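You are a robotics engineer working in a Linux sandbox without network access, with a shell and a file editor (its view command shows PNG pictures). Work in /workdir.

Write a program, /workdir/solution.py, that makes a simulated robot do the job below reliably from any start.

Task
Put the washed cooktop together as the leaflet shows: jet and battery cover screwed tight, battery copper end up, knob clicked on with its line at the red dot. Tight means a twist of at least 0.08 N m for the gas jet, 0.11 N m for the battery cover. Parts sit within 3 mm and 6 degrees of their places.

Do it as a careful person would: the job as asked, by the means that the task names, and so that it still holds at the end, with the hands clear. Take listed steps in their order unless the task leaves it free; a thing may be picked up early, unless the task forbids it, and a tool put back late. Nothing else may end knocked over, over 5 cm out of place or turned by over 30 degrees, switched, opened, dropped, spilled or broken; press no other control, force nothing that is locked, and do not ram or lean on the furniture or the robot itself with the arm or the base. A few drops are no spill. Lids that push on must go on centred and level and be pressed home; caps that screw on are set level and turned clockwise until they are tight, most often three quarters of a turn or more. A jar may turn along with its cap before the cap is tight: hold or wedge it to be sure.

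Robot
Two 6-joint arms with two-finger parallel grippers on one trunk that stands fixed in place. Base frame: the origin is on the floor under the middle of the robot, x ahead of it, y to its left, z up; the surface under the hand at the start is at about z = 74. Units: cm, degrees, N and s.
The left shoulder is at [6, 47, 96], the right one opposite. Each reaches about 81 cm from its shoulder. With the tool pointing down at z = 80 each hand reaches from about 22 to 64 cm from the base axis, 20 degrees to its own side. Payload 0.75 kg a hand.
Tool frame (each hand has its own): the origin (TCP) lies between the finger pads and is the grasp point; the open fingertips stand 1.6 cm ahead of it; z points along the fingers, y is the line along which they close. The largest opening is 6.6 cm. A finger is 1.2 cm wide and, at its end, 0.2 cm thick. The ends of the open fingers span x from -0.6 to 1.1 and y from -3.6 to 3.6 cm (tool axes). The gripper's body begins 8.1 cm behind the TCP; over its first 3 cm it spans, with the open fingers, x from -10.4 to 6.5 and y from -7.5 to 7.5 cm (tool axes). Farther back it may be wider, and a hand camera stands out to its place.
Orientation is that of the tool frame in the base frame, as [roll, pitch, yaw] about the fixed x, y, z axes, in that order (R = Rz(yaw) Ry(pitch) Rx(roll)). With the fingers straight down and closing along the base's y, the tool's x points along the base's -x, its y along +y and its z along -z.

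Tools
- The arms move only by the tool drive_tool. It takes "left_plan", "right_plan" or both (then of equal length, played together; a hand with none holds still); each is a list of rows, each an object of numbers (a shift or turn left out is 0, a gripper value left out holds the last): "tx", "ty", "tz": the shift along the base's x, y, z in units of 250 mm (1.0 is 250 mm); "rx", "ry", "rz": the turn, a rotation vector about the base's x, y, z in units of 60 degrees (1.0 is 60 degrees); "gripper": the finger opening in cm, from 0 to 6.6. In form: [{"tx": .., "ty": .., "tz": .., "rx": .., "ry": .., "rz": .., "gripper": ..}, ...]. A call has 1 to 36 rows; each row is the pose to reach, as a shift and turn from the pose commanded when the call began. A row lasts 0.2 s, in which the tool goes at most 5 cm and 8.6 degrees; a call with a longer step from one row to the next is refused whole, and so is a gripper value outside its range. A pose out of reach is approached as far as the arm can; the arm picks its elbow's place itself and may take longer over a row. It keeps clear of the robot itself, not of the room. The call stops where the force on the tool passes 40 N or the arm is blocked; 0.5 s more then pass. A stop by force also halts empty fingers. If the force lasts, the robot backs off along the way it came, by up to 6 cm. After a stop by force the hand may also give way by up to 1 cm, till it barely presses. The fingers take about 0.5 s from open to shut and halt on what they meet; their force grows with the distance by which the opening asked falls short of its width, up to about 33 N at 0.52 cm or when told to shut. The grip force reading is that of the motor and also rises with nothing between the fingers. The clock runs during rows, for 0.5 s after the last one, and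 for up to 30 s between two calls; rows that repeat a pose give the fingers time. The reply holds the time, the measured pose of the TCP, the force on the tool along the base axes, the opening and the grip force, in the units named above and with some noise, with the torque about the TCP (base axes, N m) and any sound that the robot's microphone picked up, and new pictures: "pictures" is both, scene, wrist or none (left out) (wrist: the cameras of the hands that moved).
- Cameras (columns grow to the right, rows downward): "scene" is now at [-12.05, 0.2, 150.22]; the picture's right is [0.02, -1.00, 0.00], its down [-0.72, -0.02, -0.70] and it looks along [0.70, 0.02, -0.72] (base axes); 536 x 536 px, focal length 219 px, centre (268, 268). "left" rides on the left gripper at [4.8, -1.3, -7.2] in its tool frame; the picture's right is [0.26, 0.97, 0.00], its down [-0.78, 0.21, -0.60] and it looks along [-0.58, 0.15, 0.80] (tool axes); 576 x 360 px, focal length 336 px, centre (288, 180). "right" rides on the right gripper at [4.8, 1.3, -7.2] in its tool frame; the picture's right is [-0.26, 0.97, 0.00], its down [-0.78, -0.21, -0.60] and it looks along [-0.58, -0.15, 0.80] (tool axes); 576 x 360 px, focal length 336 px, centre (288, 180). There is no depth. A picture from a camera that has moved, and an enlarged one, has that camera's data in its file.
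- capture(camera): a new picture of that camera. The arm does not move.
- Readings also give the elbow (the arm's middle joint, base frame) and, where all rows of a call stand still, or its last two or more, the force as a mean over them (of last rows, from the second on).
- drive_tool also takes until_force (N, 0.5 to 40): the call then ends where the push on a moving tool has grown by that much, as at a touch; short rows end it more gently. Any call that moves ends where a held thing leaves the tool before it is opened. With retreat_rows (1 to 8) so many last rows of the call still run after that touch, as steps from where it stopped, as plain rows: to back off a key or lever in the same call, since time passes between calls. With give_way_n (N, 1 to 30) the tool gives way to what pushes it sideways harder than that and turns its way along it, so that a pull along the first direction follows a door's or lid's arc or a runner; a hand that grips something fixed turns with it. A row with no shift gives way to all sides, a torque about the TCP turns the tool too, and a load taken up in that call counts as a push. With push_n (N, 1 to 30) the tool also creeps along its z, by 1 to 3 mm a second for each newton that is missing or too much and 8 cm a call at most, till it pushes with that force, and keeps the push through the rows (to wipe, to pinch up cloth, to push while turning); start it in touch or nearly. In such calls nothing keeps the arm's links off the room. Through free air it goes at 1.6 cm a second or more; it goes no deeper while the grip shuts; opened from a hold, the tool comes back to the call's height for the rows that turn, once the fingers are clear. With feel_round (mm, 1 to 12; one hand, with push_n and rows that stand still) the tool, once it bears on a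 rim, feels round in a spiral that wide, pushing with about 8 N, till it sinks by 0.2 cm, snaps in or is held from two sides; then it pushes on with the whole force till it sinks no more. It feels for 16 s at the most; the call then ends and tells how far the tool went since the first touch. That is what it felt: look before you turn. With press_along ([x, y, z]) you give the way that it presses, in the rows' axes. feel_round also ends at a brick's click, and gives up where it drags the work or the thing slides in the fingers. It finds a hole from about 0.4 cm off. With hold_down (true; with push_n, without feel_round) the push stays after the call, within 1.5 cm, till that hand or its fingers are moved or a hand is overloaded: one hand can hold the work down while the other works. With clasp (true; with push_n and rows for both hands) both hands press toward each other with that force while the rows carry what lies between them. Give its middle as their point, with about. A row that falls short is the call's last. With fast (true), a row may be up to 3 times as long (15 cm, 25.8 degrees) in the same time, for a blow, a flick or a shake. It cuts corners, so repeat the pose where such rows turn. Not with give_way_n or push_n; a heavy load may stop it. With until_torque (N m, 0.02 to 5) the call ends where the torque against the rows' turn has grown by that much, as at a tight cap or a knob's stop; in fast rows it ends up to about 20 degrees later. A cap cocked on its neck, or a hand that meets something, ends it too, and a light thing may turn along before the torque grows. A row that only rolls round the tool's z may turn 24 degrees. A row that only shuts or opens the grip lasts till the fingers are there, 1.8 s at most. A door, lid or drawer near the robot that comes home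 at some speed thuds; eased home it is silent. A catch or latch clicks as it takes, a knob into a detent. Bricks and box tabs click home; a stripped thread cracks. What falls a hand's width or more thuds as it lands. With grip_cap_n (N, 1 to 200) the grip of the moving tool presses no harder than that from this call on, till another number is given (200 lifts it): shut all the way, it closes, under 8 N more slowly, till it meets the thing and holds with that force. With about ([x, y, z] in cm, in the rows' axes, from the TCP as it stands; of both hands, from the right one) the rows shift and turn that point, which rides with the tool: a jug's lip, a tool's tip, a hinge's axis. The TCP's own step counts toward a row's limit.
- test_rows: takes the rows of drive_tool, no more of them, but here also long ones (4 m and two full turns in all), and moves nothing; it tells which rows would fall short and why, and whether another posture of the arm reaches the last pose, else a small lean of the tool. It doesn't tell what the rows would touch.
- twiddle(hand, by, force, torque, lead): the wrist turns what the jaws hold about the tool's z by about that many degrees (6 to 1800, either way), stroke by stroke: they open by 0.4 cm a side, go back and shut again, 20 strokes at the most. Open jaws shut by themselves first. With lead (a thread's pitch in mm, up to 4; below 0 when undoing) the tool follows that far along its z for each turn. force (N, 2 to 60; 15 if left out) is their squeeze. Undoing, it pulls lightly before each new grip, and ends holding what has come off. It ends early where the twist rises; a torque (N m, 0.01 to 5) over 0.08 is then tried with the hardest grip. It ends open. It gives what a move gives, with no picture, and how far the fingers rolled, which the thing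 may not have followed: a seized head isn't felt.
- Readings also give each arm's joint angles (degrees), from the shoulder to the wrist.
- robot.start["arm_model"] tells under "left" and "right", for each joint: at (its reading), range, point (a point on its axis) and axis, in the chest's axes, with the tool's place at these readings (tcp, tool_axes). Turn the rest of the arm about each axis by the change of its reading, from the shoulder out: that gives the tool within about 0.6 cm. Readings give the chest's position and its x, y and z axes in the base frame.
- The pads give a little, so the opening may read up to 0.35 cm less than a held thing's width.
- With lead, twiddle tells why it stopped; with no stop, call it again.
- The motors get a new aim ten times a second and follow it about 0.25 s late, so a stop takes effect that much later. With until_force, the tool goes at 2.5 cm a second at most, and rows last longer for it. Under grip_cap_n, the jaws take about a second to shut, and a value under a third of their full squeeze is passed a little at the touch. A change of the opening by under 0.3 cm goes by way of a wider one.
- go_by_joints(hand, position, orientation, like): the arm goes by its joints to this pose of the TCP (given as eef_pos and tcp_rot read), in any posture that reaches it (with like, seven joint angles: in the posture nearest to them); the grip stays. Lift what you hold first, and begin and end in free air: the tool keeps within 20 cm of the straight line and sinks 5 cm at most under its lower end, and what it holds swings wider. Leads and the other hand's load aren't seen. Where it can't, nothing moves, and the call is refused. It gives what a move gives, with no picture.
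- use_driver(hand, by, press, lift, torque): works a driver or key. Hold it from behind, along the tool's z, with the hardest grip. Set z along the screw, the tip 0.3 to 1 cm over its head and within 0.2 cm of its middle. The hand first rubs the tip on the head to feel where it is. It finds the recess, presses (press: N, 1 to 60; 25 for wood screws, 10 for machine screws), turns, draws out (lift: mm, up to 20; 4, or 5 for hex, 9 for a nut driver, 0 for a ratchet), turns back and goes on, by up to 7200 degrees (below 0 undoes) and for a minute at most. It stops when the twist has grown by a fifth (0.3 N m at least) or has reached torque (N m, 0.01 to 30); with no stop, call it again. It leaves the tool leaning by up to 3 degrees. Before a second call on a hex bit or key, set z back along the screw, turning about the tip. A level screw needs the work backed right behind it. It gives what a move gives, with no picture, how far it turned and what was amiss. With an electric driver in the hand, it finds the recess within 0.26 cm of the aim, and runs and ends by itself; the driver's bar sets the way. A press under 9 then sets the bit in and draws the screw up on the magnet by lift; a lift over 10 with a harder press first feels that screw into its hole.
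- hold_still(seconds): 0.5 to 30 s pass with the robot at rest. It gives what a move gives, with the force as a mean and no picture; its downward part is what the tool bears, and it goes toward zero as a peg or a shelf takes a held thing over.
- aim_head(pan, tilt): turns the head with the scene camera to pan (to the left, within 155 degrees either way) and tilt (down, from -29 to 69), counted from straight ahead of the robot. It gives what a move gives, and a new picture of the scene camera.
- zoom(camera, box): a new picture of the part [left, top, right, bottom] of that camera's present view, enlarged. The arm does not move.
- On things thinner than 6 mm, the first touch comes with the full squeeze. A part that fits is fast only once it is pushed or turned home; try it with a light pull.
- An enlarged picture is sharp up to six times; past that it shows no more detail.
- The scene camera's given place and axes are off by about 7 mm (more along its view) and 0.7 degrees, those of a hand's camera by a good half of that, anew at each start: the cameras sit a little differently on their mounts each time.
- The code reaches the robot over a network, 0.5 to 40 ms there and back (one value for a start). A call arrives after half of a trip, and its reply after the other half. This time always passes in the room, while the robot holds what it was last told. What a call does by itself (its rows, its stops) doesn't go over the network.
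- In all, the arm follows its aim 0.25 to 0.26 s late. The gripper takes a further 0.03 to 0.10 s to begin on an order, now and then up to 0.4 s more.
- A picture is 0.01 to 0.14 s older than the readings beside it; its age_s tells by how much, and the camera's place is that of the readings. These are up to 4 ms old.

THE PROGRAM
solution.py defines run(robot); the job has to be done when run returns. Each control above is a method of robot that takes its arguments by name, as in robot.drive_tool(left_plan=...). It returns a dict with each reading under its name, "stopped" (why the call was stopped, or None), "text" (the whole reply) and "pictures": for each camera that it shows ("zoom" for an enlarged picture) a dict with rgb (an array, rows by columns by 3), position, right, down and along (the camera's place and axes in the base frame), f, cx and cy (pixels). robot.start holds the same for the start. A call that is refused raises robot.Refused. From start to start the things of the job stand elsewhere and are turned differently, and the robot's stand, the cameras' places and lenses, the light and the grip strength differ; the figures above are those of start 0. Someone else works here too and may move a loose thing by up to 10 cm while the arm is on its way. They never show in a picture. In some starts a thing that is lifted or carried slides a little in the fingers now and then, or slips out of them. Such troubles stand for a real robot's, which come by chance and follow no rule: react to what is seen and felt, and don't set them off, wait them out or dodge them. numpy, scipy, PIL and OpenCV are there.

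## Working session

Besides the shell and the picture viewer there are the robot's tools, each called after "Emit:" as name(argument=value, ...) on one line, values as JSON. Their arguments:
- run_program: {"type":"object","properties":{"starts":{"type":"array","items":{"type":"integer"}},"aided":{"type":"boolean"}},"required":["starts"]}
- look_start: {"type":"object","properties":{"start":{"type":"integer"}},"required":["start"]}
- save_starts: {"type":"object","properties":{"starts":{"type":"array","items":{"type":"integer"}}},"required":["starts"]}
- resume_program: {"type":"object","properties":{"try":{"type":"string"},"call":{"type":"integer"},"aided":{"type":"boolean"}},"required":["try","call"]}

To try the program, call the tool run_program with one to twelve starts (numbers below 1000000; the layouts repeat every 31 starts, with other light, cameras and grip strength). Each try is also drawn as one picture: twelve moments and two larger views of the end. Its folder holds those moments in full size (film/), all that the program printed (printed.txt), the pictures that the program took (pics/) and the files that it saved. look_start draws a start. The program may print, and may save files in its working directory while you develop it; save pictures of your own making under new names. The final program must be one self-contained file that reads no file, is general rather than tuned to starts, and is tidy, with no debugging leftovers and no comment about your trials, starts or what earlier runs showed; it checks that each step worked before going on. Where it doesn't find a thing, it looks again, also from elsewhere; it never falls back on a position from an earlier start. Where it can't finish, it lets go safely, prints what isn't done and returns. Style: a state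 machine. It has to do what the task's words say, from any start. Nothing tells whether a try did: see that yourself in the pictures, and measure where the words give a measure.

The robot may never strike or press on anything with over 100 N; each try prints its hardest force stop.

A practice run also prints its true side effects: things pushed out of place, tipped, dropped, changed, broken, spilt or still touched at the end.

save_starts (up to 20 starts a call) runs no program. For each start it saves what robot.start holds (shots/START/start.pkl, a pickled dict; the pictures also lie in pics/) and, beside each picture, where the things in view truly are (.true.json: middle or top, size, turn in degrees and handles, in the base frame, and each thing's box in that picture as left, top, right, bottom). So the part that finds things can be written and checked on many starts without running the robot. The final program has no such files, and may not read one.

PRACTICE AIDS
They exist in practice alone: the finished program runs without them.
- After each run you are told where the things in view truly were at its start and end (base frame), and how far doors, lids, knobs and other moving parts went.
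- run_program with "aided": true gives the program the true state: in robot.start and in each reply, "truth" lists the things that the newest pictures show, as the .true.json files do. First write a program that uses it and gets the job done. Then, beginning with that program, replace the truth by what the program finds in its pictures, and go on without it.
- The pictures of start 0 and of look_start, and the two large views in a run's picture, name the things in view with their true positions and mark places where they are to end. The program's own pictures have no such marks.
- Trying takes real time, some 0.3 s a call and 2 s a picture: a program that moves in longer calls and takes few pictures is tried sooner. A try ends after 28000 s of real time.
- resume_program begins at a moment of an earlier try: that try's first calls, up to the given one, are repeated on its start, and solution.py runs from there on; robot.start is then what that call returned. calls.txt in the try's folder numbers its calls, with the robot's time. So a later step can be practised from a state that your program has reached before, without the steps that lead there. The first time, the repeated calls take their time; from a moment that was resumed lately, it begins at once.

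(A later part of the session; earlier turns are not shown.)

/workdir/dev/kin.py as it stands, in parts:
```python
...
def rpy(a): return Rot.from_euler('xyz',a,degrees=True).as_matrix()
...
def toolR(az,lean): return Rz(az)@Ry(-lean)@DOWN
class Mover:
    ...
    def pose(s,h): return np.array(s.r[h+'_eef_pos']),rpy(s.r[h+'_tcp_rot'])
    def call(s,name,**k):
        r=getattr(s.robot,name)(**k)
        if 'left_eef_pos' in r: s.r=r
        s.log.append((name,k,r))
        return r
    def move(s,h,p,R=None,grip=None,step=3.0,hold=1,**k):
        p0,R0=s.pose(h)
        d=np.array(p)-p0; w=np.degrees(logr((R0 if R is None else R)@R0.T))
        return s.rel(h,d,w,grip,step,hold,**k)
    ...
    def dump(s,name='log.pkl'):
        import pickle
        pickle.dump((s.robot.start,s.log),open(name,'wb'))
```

Emit:
run_program(starts=[0])

```text
start 0: the program ran to its end; ended at 33 s after 21 calls; force stops 0; side effects: none; picture: runs/005_start0/film.png
truly, at the start (base frame, cm): single-burner cooktop middle [43.1, -1.6, 78.3], turned -91.0 degrees; drip guard middle [45.6, 34.5, 75.2], turned -90.0 degrees; burner cup middle [30.0, 16.5, 76.3], turned 104.0 degrees; flame ring middle [40.2, 21.4, 75.1], turned 156.0 degrees; burner crown middle [27.9, 26.6, 75.9], turned -22.0 degrees; burner cap middle [47.6, -25.3, 75.4], turned -48.0 degrees; pan support finger middle [29.1, -25.1, 78.6], turned -90.0 degrees; pan support finger middle [35.1, -25.2, 78.6], turned -90.0 degrees; pan support finger middle [41.1, -25.2, 78.6], turned -90.0 degrees; pan support finger middle [29.1, -38.1, 78.6], turned -90.0 degrees; pan support finger middle [35.1, -38.1, 78.6], turned -90.0 degrees; igniter battery middle [39.6, -44.3, 76.9], turned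 -166.0 degrees; gas jet middle [45.4, -43.9, 75.4], turned 144.0 degrees; battery cover middle [48.9, 48.2, 75.3], turned -178.0 degrees; gas knob middle [48.3, -33.1, 75.8], turned -31.0 degrees; cream parts tray middle [39.6, -32.0, 75.7], turned -90.0 degrees
truly, at the end (base frame, cm): single-burner cooktop middle [43.1, -1.6, 78.3], turned -91.0 degrees; drip guard middle [45.6, 34.5, 75.2], turned -90.0 degrees; burner cup middle [30.0, 16.5, 76.3], turned 104.0 degrees; flame ring middle [40.2, 21.4, 75.1], turned 156.0 degrees; burner crown middle [27.9, 26.6, 75.9], turned -22.0 degrees; burner cap middle [47.6, -25.3, 75.4], turned -48.0 degrees; pan support finger middle [29.1, -25.1, 78.6], turned -90.0 degrees; pan support finger middle [35.1, -25.2, 78.6], turned -90.0 degrees; pan support finger middle [41.1, -25.2, 78.6], turned -90.0 degrees; pan support finger middle [29.1, -38.1, 78.6], turned -90.0 degrees; pan support finger middle [35.1, -38.1, 78.6], turned -90.0 degrees; igniter battery middle [39.6, -44.3, 76.9], turned -166.0 degrees; gas jet middle [45.4, -43.9, 75.4], turned 144.0 degrees; battery cover middle [48.9, 48.2, 75.3], turned -178.0 degrees; gas knob middle [48.3, -33.1, 75.8], turned -31.0 degrees; cream parts tray middle [39.6, 29.0, 74.8], turned -90.0 degrees
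right [35.1, -10.08, 104.7] [-179.7, -0.1, 179.9] [51.8, 23.2, 0.0, 60.2, -0.1, 96.8, 51.9] [-10.1, -11.6, -6.3] None
right [34.9, -9.93, 105.06] [179.0, 0.0, -90.0] [51.7, 23.7, 0.0, 58.8, 0.8, 98.2, -38.2] [-9.3, -10.5, -6.4] None
right [35.22, -9.93, 104.31] [-179.2, 39.0, -134.6] [54.5, -1.0, 0.0, 103.0, -10.1, 39.9, 14.9] [7.4, 10.4, 2.3] None
right [41.72, -8.21, 98.51] [-180.0, 10.6, -135.3] [47.5, 27.5, 0.0, 65.9, -0.5, 76.1, 2.8] [-9.6, -10.4, -4.0] None
right [41.96, -7.97, 98.06] [-179.9, 10.2, -134.7] [47.5, 28.7, 0.0, 64.7, -0.5, 76.6, 2.2] [-9.6, -10.9, -3.3] None
right [44.91, -4.91, 90.33] [179.4, 25.1, -135.3] [47.5, 31.2, 0.0, 78.6, -0.8, 45.1, 3.0] [0.5, 2.2, 5.7] None
right [45.03, -5.01, 90.02] [-179.9, 25.1, -134.7] [47.4, 31.4, 0.0, 78.8, -1.5, 44.7, 3.0] [1.8, 1.0, 5.7] None
right [47.25, -2.11, 85.86] [179.9, 35.0, -135.4] [48.0, 37.5, 0.0, 80.3, -4.0, 27.3, 6.3] [1.3, 1.2, 5.5] None
right [47.09, -2.09, 85.72] [179.8, 34.9, -135.5] [48.2, 37.5, 0.0, 80.5, -4.2, 27.3, 6.6] [3.0, 2.3, 3.0] None
right [35.78, -5.17, 90.58] [-177.8, 4.4, -179.4] [56.4, 34.5, 0.0, 68.8, -4.9, 76.2, 57.0] [2.0, 2.8, -6.0] None
right [35.84, -4.75, 91.99] [-179.6, 4.9, -179.7] [56.4, 33.4, 0.0, 67.9, -4.4, 76.4, 57.0] [0.0, 0.9, -5.5] None
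right [36.13, -4.97, 93.53] [177.0, 0.8, -90.7] [53.2, 35.6, 0.0, 61.0, 2.9, 84.6, -36.4] [-10.0, -13.5, -2.2] None
right [36.04, -5.03, 91.58] [179.6, -0.2, -89.5] [54.3, 35.4, 0.0, 65.0, 0.2, 80.0, -36.2] [6.1, 9.0, 2.1] None
right [33.02, -9.23, 85.67] [-178.9, 8.9, -135.0] [55.6, 24.3, 0.0, 96.8, -3.4, 50.4, 12.6] [8.3, 11.1, -2.9] None
right [32.99, -8.98, 85.93] [-179.6, 10.0, -135.2] [55.6, 23.8, 0.0, 97.2, -2.9, 49.3, 12.5] [8.0, 10.5, -3.0] None
right [39.85, -11.9, 92.76] [178.5, 21.5, -80.4] [38.2, 22.6, 0.0, 87.0, 21.9, 62.9, -70.5] [-7.9, -6.0, -1.1] None
right [40.26, -11.92, 92.33] [180.0, 20.3, -79.9] [38.5, 22.9, 0.0, 87.0, 20.2, 61.6, -70.0] [1.9, 0.8, 3.8] None
```

```bash
cd /workdir; cat > dev/mont.py <<'E'
import sys
from PIL import Image
def mont(files,out,cols=2,scale=1.0):
    ims=[Image.open(f).convert('RGB') if isinstance(f,str) else Image.fromarray(f) for f in files]
    if scale!=1: ims=[i.resize((int(i.width*scale),int(i.height*scale)),Image.LANCZOS) for i in ims]
    w=max(i.width for i in ims);h=max(i.height for i in ims)
    rows=(len(ims)+cols-1)//cols
    M=Image.new('RGB',(w*cols,h*rows))
    for k,i in enumerate(ims): M.paste(i,((k%cols)*w,(k//cols)*h))
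    M.save(out)
if __name__=='__main__':
    mont(sys.argv[4:],sys.argv[1],int(sys.argv[2]),float(sys.argv[3]))
E
ls runs/005_start0/pics/*.png; python3 dev/mont.py /tmp/a.png 3 1 runs/005_start0/pics/*zoom.png; python3 dev/mont.py /tmp/b.png 2 1 $(ls runs/005_start0/pics/*right.png | tail -7)
```

```text
runs/005_start0/pics/000_left.png
runs/005_start0/pics/000_right.png
runs/005_start0/pics/000_scene.png
runs/005_start0/pics/004_zoom.png
runs/005_start0/pics/006_zoom.png
runs/005_start0/pics/009_zoom.png
runs/005_start0/pics/011_right.png
runs/005_start0/pics/013_right.png
runs/005_start0/pics/016_right.png
runs/005_start0/pics/018_right.png
runs/005_start0/pics/021_right.png
runs/005_start0/pics/024_right.png
runs/005_start0/pics/026_right.png
```

View /tmp/a.png

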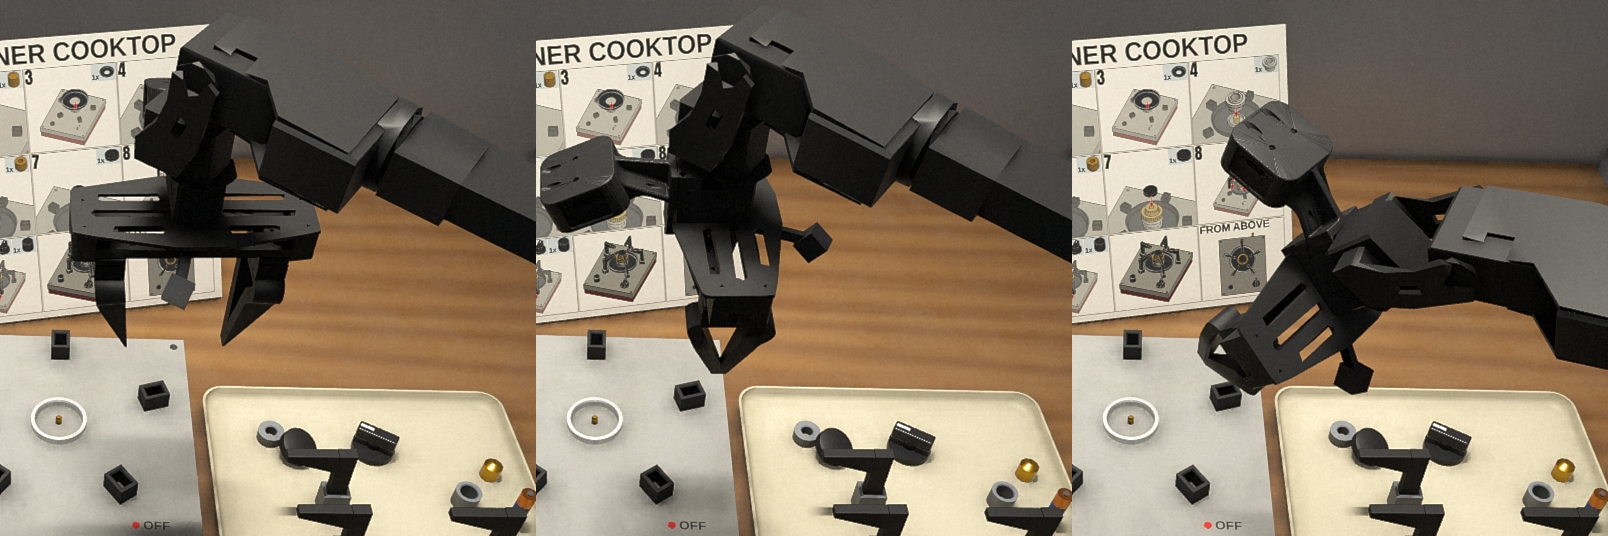

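View /tmp/b.png

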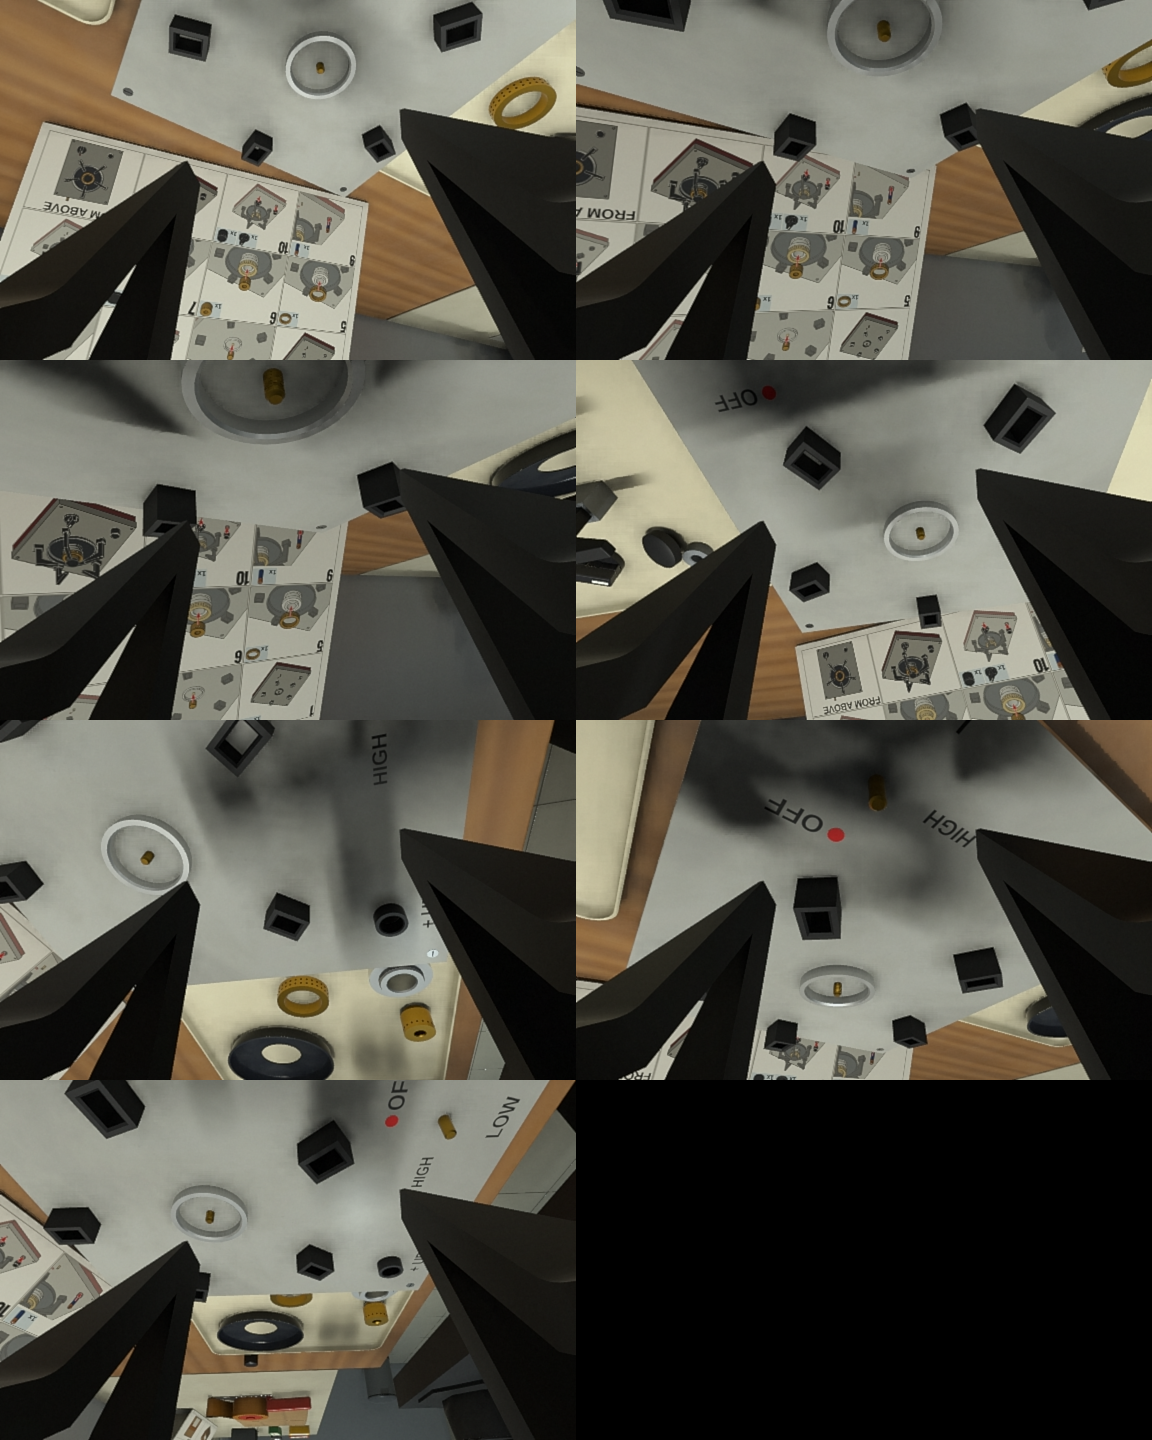

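```bash
cd /workdir; cat >> dev/kin.py <<'E'
def proj(c,P):
    P=np.asarray(P,float)-c['position']; z=P@c['along']
    return c['cx']+c['f']*(P@c['right'])/z, c['cy']+c['f']*(P@c['down'])/z, z
def zoom_at(m,h,P,rad):
    r=m.call('capture',camera=h); c=r['pictures'][h]
    u,v,z=proj(c,P); hh=max(30,min(179,c['f']*rad/z)); hw=hh*1.6
    u=min(max(u,hw),576-hw); v=min(max(v,hh),360-hh)
    return m.call('zoom',camera=h,box=[float(u-hw),float(v-hh),float(u+hw),float(v+hh)])
def go2(m,h,p,R,**k):
    m.move(h,p,R,**k); return m.move(h,p,R,hold=2,**k)
def look_pose(h,P,az,lean,dist,drop=0):
    R=toolR(az,lean); s=-1 if h=='left' else 1
    cam=np.array([4.8,1.3*s,-7.2]); al=np.array([-0.58,-0.15*s,0.8]); dn=np.array([-0.78,-0.21*s,-0.6])
    a=al-dn*np.tan(np.radians(drop)); a/=np.linalg.norm(a)
    return np.array(P)-R@(cam+a*dist),R
E
cat > dev/e2.py <<'E'
def run(robot):
    from PIL import Image
    m=Mover(robot)
    def shot(h,name,P,az,lean,dist,rad,drop=10):
        p,R=look_pose(h,P,az,lean,dist,drop)
        p0,_=m.pose(h)
        if p0[2]<90: m.move(h,[p0[0],p0[1],90])
        m.move(h,[p[0],p[1],max(p[2],90)],R)
        r=go2(m,h,p,R)
        r=zoom_at(m,h,P,rad); z=r['pictures']['zoom']
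        Image.fromarray(z['rgb'][::-1,::-1]).save(name+'.png'); print(name,p.round(1),z['rgb'].shape,z['f'])
    m.move('left',[35,30,100],toolR(0,0))
    shot('right','knob',[48.3,-33.1,75.8],0,-10,24,3.5,5)
    shot('right','knob2',[48.3,-33.1,75.8],60,10,24,3.5,12)
    shot('right','cap',[47.6,-25.3,75.4],60,0,24,3.5)
    shot('right','jet',[45.4,-43.9,75.4],0,10,22,2.5,12)
    shot('right','bat',[39.6,-44.3,76.9],-30,10,22,4.5,12)
    shot('right','sup',[29.1,-25.1,78.6],0,15,22,6,8)
    shot('right','sup2',[41.1,-25.2,78.6],70,0,22,6,8)
    shot('right','stem',[35.6,-8.5,81],45,0,16,2.2)
    shot('right','stem2',[35.6,-8.5,81],0,-20,16,2.2)
    shot('right','stud',[47.5,-1.6,81],45,10,18,3.6,15)
    shot('right','sock',[40,-7,82],30,-15,17,2.5,15)
    m.move('right',[40,-10,95],toolR(30,20))
    r=go2(m,'right',[46,-6,95],toolR(20,35))
    for i,y in enumerate([-10,0,10]):
      for j,z in enumerate([79,90]):
        r=zoom_at(m,'right',[66+(z-79)*.3,y,z],7)
        Image.fromarray(r['pictures']['zoom']['rgb'][::-1,::-1]).save(f'leaf{i}{j}.png')
    m.move('right',[35,-30,100],toolR(0,0))
    shot('left','well',[34,5.8,81],-45,0,16,2.5)
    shot('left','well2',[34,5.8,81],-45,-20,18,2.5,15)
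    shot('left','cup',[30,16.5,76.3],-60,0,20,4)
    shot('left','cup2',[30,16.5,76.3],-80,35,20,4,10)
    shot('left','crown',[27.9,26.6,75.9],-60,0,18,3)
    shot('left','crown2',[27.9,26.6,75.9],-90,35,19,3,10)
    shot('left','ring',[40.2,21.4,75.1],-30,0,18,4)
    shot('left','ring2',[40.2,21.4,75.1],-50,35,20,4,10)
    shot('left','guard',[45.6,34.5,75.2],0,0,24,8)
    shot('left','guard2',[45.6,34.5,75.2],0,35,24,8)
    shot('left','cover',[48.9,48.2,75.3],0,25,20,3)
    m.dump()
E
cat dev/kin.py dev/e2.py > solution.py
```

```text
(no output)
```

Emit:
run_program(starts=[0], aided=true)

```text
start 0: the program ran to its end; ended at 132 s after 145 calls; force stops 0; side effects: none; picture: runs/006_start0/film.png
truly, at the start (base frame, cm): single-burner cooktop middle [43.1, -1.6, 78.3], turned -91.0 degrees; drip guard middle [45.6, 34.5, 75.2], turned -90.0 degrees; burner cup middle [30.0, 16.5, 76.3], turned 104.0 degrees; flame ring middle [40.2, 21.4, 75.1], turned 156.0 degrees; burner crown middle [27.9, 26.6, 75.9], turned -22.0 degrees; burner cap middle [47.6, -25.3, 75.4], turned -48.0 degrees; pan support finger middle [29.1, -25.1, 78.6], turned -90.0 degrees; pan support finger middle [35.1, -25.2, 78.6], turned -90.0 degrees; pan support finger middle [41.1, -25.2, 78.6], turned -90.0 degrees; pan support finger middle [29.1, -38.1, 78.6], turned -90.0 degrees; pan support finger middle [35.1, -38.1, 78.6], turned -90.0 degrees; igniter battery middle [39.6, -44.3, 76.9], turned -166.0 degrees; gas jet middle [45.4, -43.9, 75.4], turned 144.0 degrees; battery cover middle [48.9, 48.2, 75.3], turned -178.0 degrees; gas knob middle [48.3, -33.1, 75.8], turned -31.0 degrees; cream parts tray middle [39.6, -32.0, 75.7],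 turned -90.0 degrees
truly, at the end (base frame, cm): single-burner cooktop middle [43.1, -1.6, 78.3], turned -91.0 degrees; drip guard middle [45.6, 34.5, 75.2], turned -90.0 degrees; burner cup middle [30.0, 16.5, 76.3], turned 104.0 degrees; flame ring middle [40.2, 21.4, 75.1], turned 156.0 degrees; burner crown middle [27.9, 26.6, 75.9], turned -22.0 degrees; burner cap middle [47.6, -25.3, 75.4], turned -48.0 degrees; pan support finger middle [29.1, -25.1, 78.6], turned -90.0 degrees; pan support finger middle [35.1, -25.2, 78.6], turned -90.0 degrees; pan support finger middle [41.1, -25.2, 78.6], turned -90.0 degrees; pan support finger middle [29.1, -38.1, 78.6], turned -90.0 degrees; pan support finger middle [35.1, -38.1, 78.6], turned -90.0 degrees; igniter battery middle [39.6, -44.3, 76.9], turned -166.0 degrees; gas jet middle [45.4, -43.9, 75.4], turned 144.0 degrees; battery cover middle [48.9, 48.2, 75.3], turned -178.0 degrees; gas knob middle [48.3, -33.1, 75.8], turned -31.0 degrees; cream parts tray middle [39.6, 29.0, 74.8], turned -90.0 degrees
knob [ 43.3 -31.3  90.1] (360, 576, 3) 1227.4
knob2 [ 43.6 -38.9  89.3] (360, 576, 3) 1207.2
cap [ 43.6 -29.5  89.6] (360, 576, 3) 1211.5
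jet [ 39.1 -42.9  87.3] (360, 576, 3) 1549.1
bat [ 34.6 -40.3  88.8] (360, 576, 3) 865.6
sup [ 20.7 -23.8  88.9] (360, 576, 3) 650.2
sup2 [ 38.  -29.9  90.7] (360, 576, 3) 651.4
stem [33.7 -9.7 88.1] (360, 576, 3) 1284.9
stem2 [36.  -8.  88.4] (360, 576, 3) 1294.4
stud [44.9 -3.7 90.1] (360, 576, 3) 858.3
sock [40.7 -6.3 90.6] (360, 576, 3) 1192.4
well [32.1  7.  88.1] (360, 576, 3) 1139.6
well2 [35.   4.4 90.5] (360, 576, 3) 1259.9
cup [27.2 19.4 87. ] (360, 576, 3) 887.9
cup2 [27.5 25.5 82.8] (360, 576, 3) 901.2
crown [25.8 28.9 84.8] (360, 576, 3) 1065.1
crown2 [27.1 35.1 81.9] (360, 576, 3) 1121.6
ring [37.2 22.3 84. ] (360, 576, 3) 800.8
ring2 [33.5 27.9 81.6] (360, 576, 3) 899.8
guard [39.9 33.1 89.4] (360, 576, 3) 533.6
guard2 [32.8 33.1 83.6] (360, 576, 3) 534.6
cover [40.8 47.3 83.3] (360, 576, 3) 1183.0
```

```bash
cd /workdir/runs/006_start0; python3 ../../dev/mont.py /tmp/a.png 3 0.85 knob.png knob2.png cap.png jet.png bat.png sup.png sup2.png stem.png stem2.png stud.png sock.png well.png; python3 ../../dev/mont.py /tmp/b.png 3 0.85 well2.png cup.png cup2.png crown.png crown2.png ring.png ring2.png guard.png guard2.png cover.png;  python3 ../../dev/mont.py /tmp/c.png 3 1 leaf21.png leaf11.png leaf01.png leaf20.png leaf10.png leaf00.png
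```

```text
(no output)
```

View /tmp/a.png

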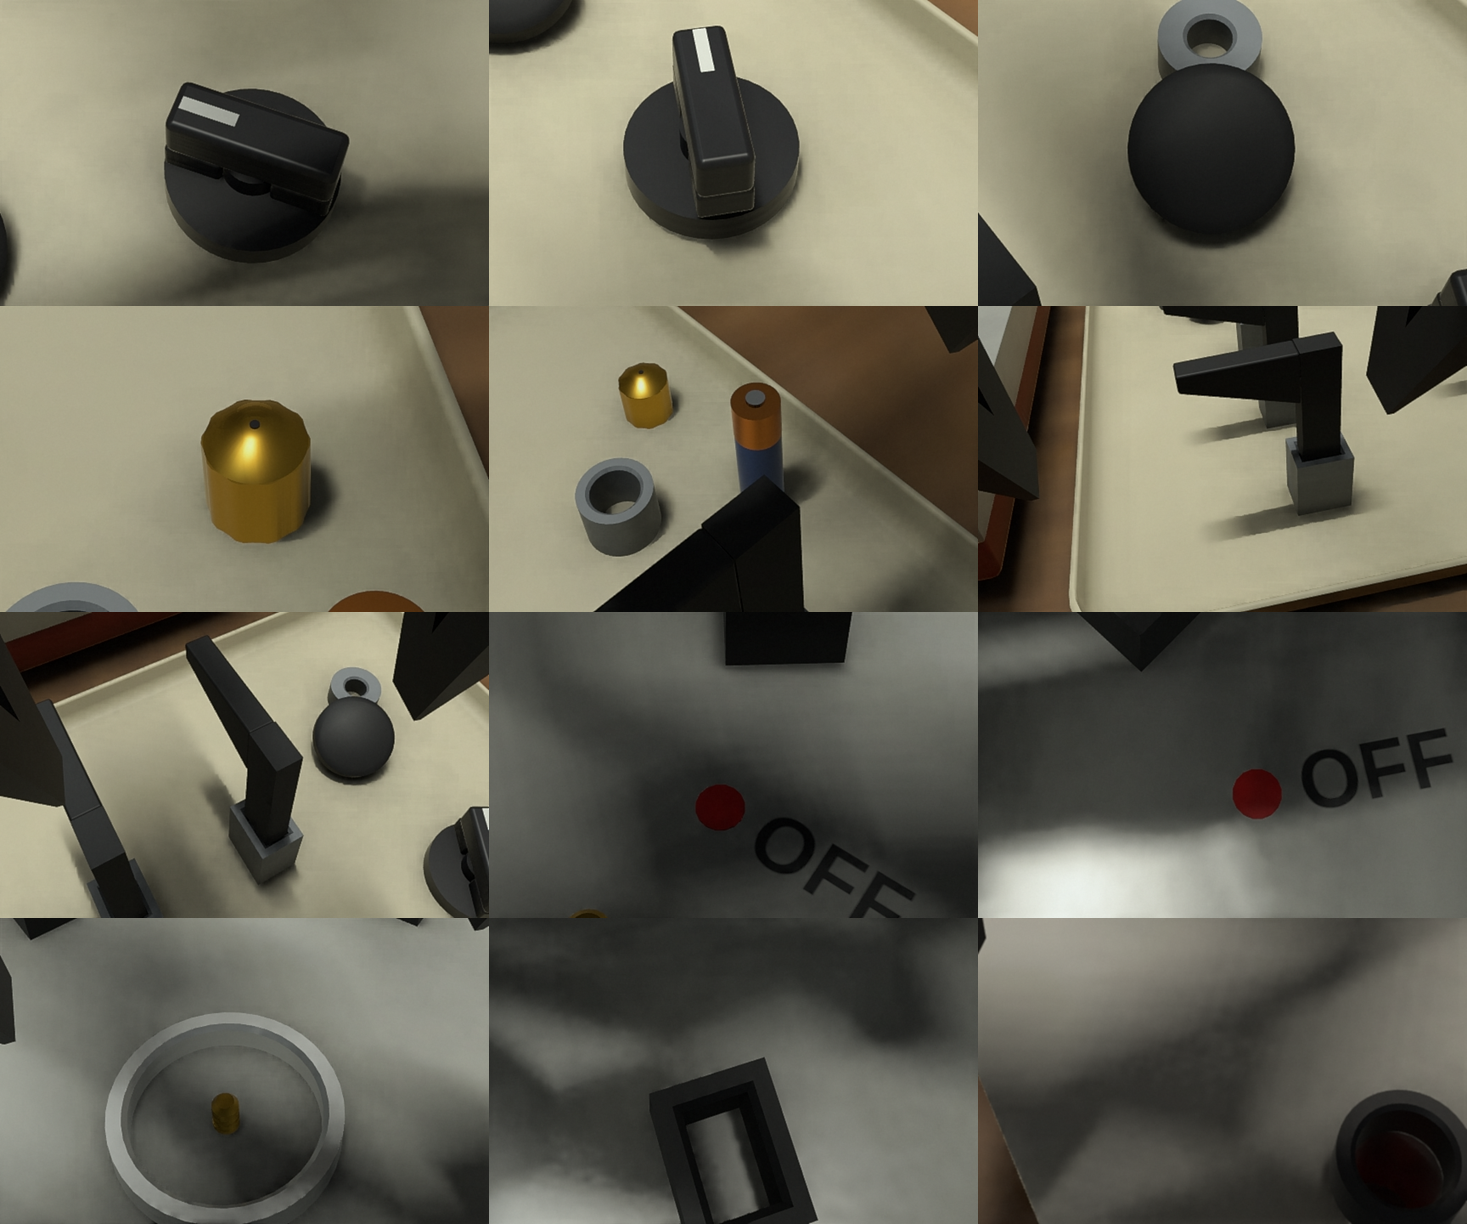

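View /tmp/b.png

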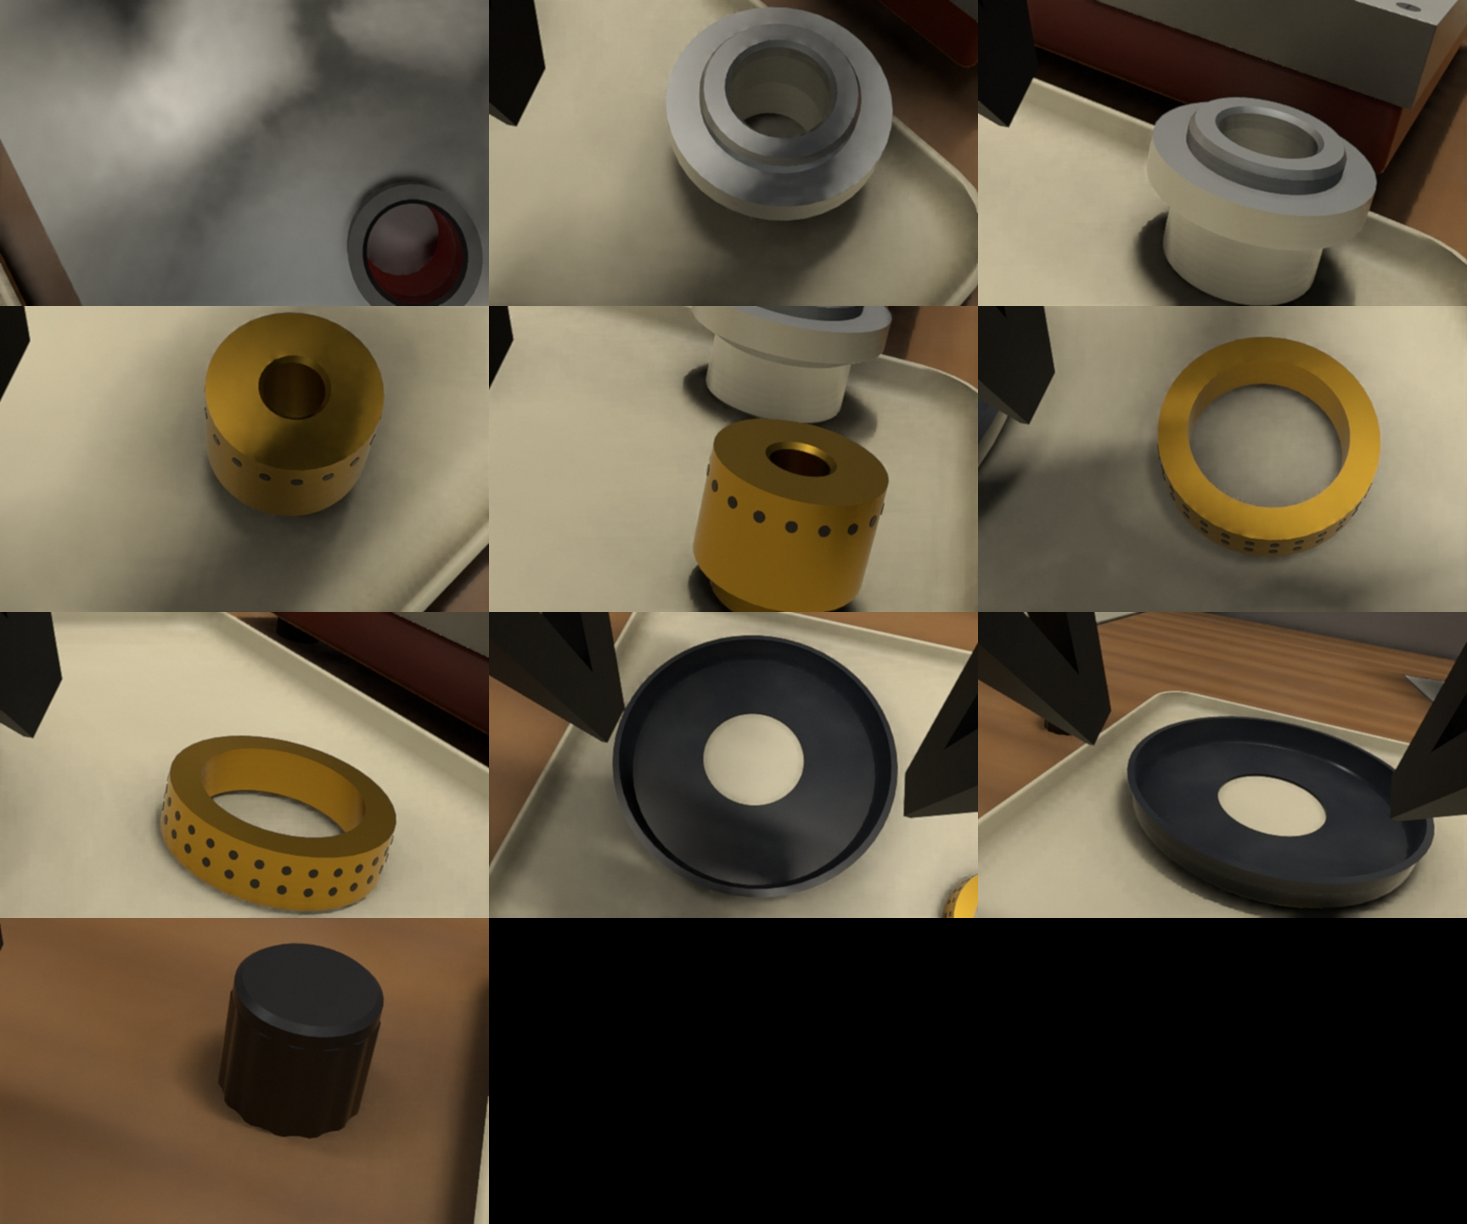

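View /tmp/c.png

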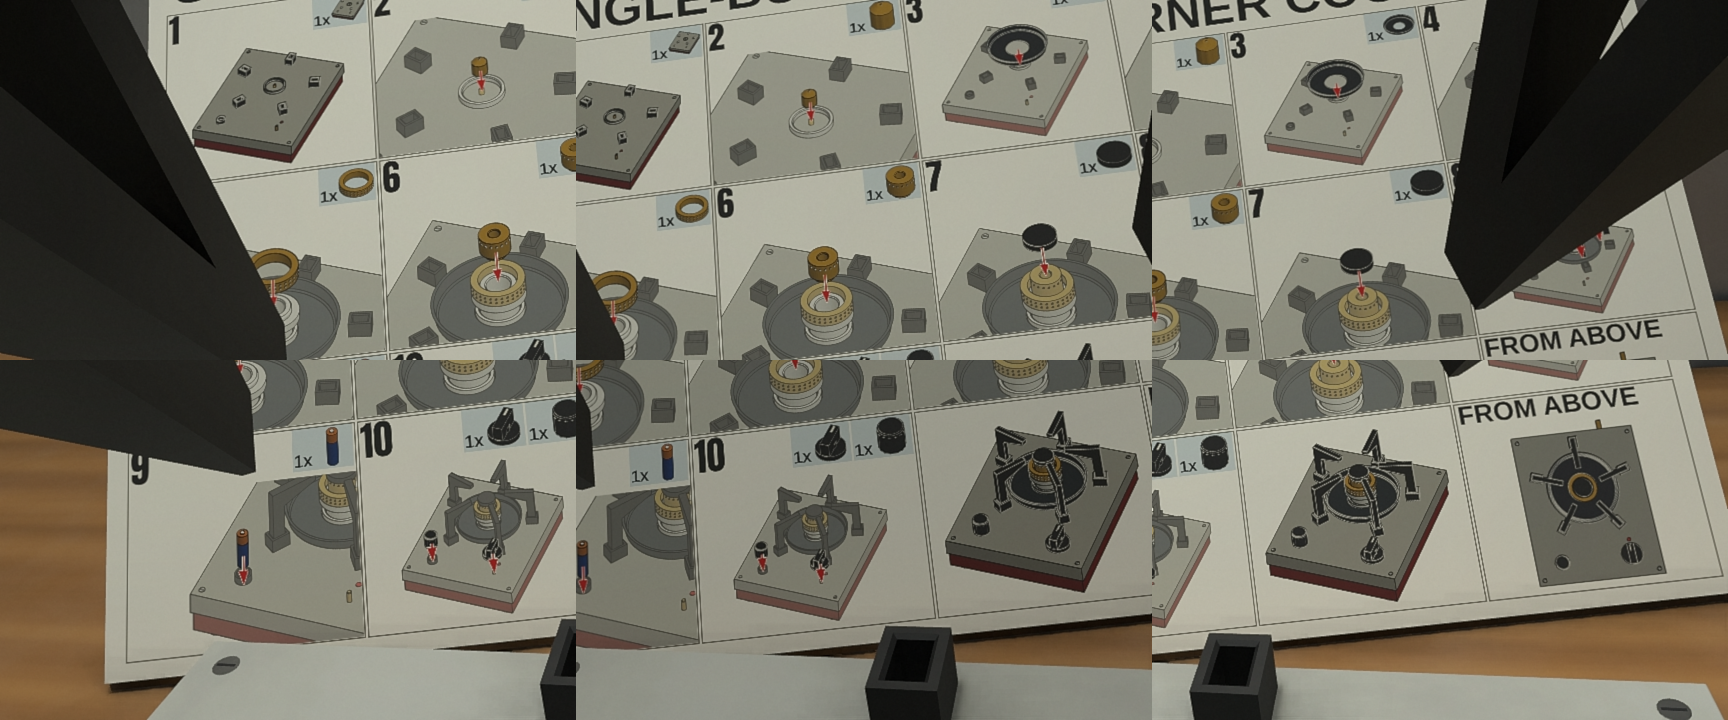

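```bash
cd /workdir; python3 dev/mont.py /tmp/a.png 5 0.55 $(for s in 1 2 3 4 5 6 7 8 9 10; do echo shots/$s/pics/000_right.png; done) $(for s in 11 12 13 14 15 16 17 18 19 20; do echo shots/$s/pics/000_left.png; done); python3 - <<'E'
import pickle,numpy as np,sys
sys.path.insert(0,'dev')
from kin import *
for s in range(0,34,3):
    d=pickle.load(open(f'shots/{s}/start.pkl','rb'))
    P=d['pictures']
    out=[s]
    for h in('left','right'):
        R=rpy(d[h+'_tcp_rot']);p=np.array(d[h+'_eef_pos'])
        out+=[P[h]['f'],(R.T@(P[h]['position']-p)).round(2),(R.T@P[h]['along']).round(3)]
    print(*out,P['scene']['f'],P['scene']['position'],d['head pan, tilt'],d['left_eef_pos'],d['right_eef_pos'])
E
```

```text
0 336.2 [ 4.83 -1.35 -7.32] [-0.576  0.152  0.803] 336.2 [ 4.78  1.33 -7.25] [-0.576 -0.154  0.802] 219.1 [-12.05   0.2  150.22] [1.3, 45.7] [28.75, -1.46, 101.26] [32.11, -39.22, 102.86]
3 336.2 [ 4.78 -1.28 -7.37] [-0.577  0.154  0.802] 336.2 [ 4.87  1.41 -7.24] [-0.577 -0.152  0.802] 247.3 [-13.12   0.76 148.81] [5.7, 55.6] [34.83, 5.14, 98.35] [35.36, -29.72, 103.44]
6 336.2 [ 4.86 -1.26 -7.36] [-0.575  0.154  0.803] 336.2 [ 4.83  1.19 -7.21] [-0.576 -0.152  0.803] 274.9 [-12.76   0.34 149.21] [2.5, 52.6] [35.18, 1.08, 98.26] [37.07, -27.11, 106.43]
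9 336.2 [ 4.88 -1.28 -7.37] [-0.577  0.152  0.802] 336.2 [ 4.76  1.19 -7.24] [-0.578 -0.153  0.802] 246.5 [-12.2    0.52 150.02] [3.5, 47.0] [35.11, 2.84, 102.39] [43.17, -39.52, 103.64]
12 336.2 [ 4.8  -1.28 -7.36] [-0.578  0.153  0.802] 336.2 [ 4.86  1.39 -7.25] [-0.578 -0.153  0.801] 200.9 [-13.26  -0.56 148.64] [-4.3, 56.9] [28.69, -1.47, 103.67] [36.72, -30.9, 106.92]
15 336.2 [ 4.79 -1.28 -7.35] [-0.577  0.153  0.802] 336.2 [ 4.82  1.38 -7.24] [-0.577 -0.151  0.803] 200.6 [-11.47   1.   151.45] [6.2, 37.8] [34.62, 6.38, 100.55] [40.53, -29.71, 106.62]
18 336.2 [ 4.78 -1.28 -7.35] [-0.577  0.151  0.803] 336.2 [ 4.88  1.35 -7.24] [-0.577 -0.152  0.803] 220.1 [-13.04  -0.24 148.88] [-1.8, 55.1] [28.77, 1.86, 103.68] [34.44, -31.4, 101.91]
21 336.2 [ 4.78 -1.31 -7.35] [-0.577  0.155  0.802] 336.2 [ 4.89  1.39 -7.24] [-0.577 -0.15   0.803] 235.3 [-1.1930e+01 -7.0000e-02  1.5044e+02] [-0.5, 44.3] [35.05, 3.07, 98.35] [32.4, -32.34, 106.8]
24 336.2 [ 4.84 -1.26 -7.35] [-0.576  0.153  0.803] 336.2 [ 4.83  1.16 -7.25] [-0.576 -0.153  0.803] 207.2 [-12.36   0.3  149.76] [2.1, 48.8] [28.68, -1.39, 98.32] [34.46, -39.18, 110.79]
27 336.2 [ 4.9  -1.25 -7.36] [-0.577  0.151  0.803] 336.2 [ 4.75  1.16 -7.24] [-0.577 -0.153  0.802] 221.3 [-1.357e+01  1.100e-01  1.483e+02] [0.9, 59.6] [35.11, 2.31, 98.35] [41.04, -33.23, 101.98]
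30 336.2 [ 4.88 -1.34 -7.37] [-0.577  0.154  0.802] 336.2 [ 4.74  1.25 -7.24] [-0.578 -0.153  0.802] 248.9 [-1.2790e+01  8.0000e-02  1.4918e+02] [0.6, 52.9] [35.07, 3.01, 100.73] [32.01, -26.93, 110.53]
33 336.2 [ 4.81 -1.32 -7.38] [-0.576  0.154  0.803] 336.2 [ 4.85  1.38 -7.23] [-0.576 -0.153  0.803] 241.5 [-12.32  -0.4  149.82] [-2.7, 48.4] [28.64, -2.19, 98.25] [38.84, -34.65, 107.84]
```

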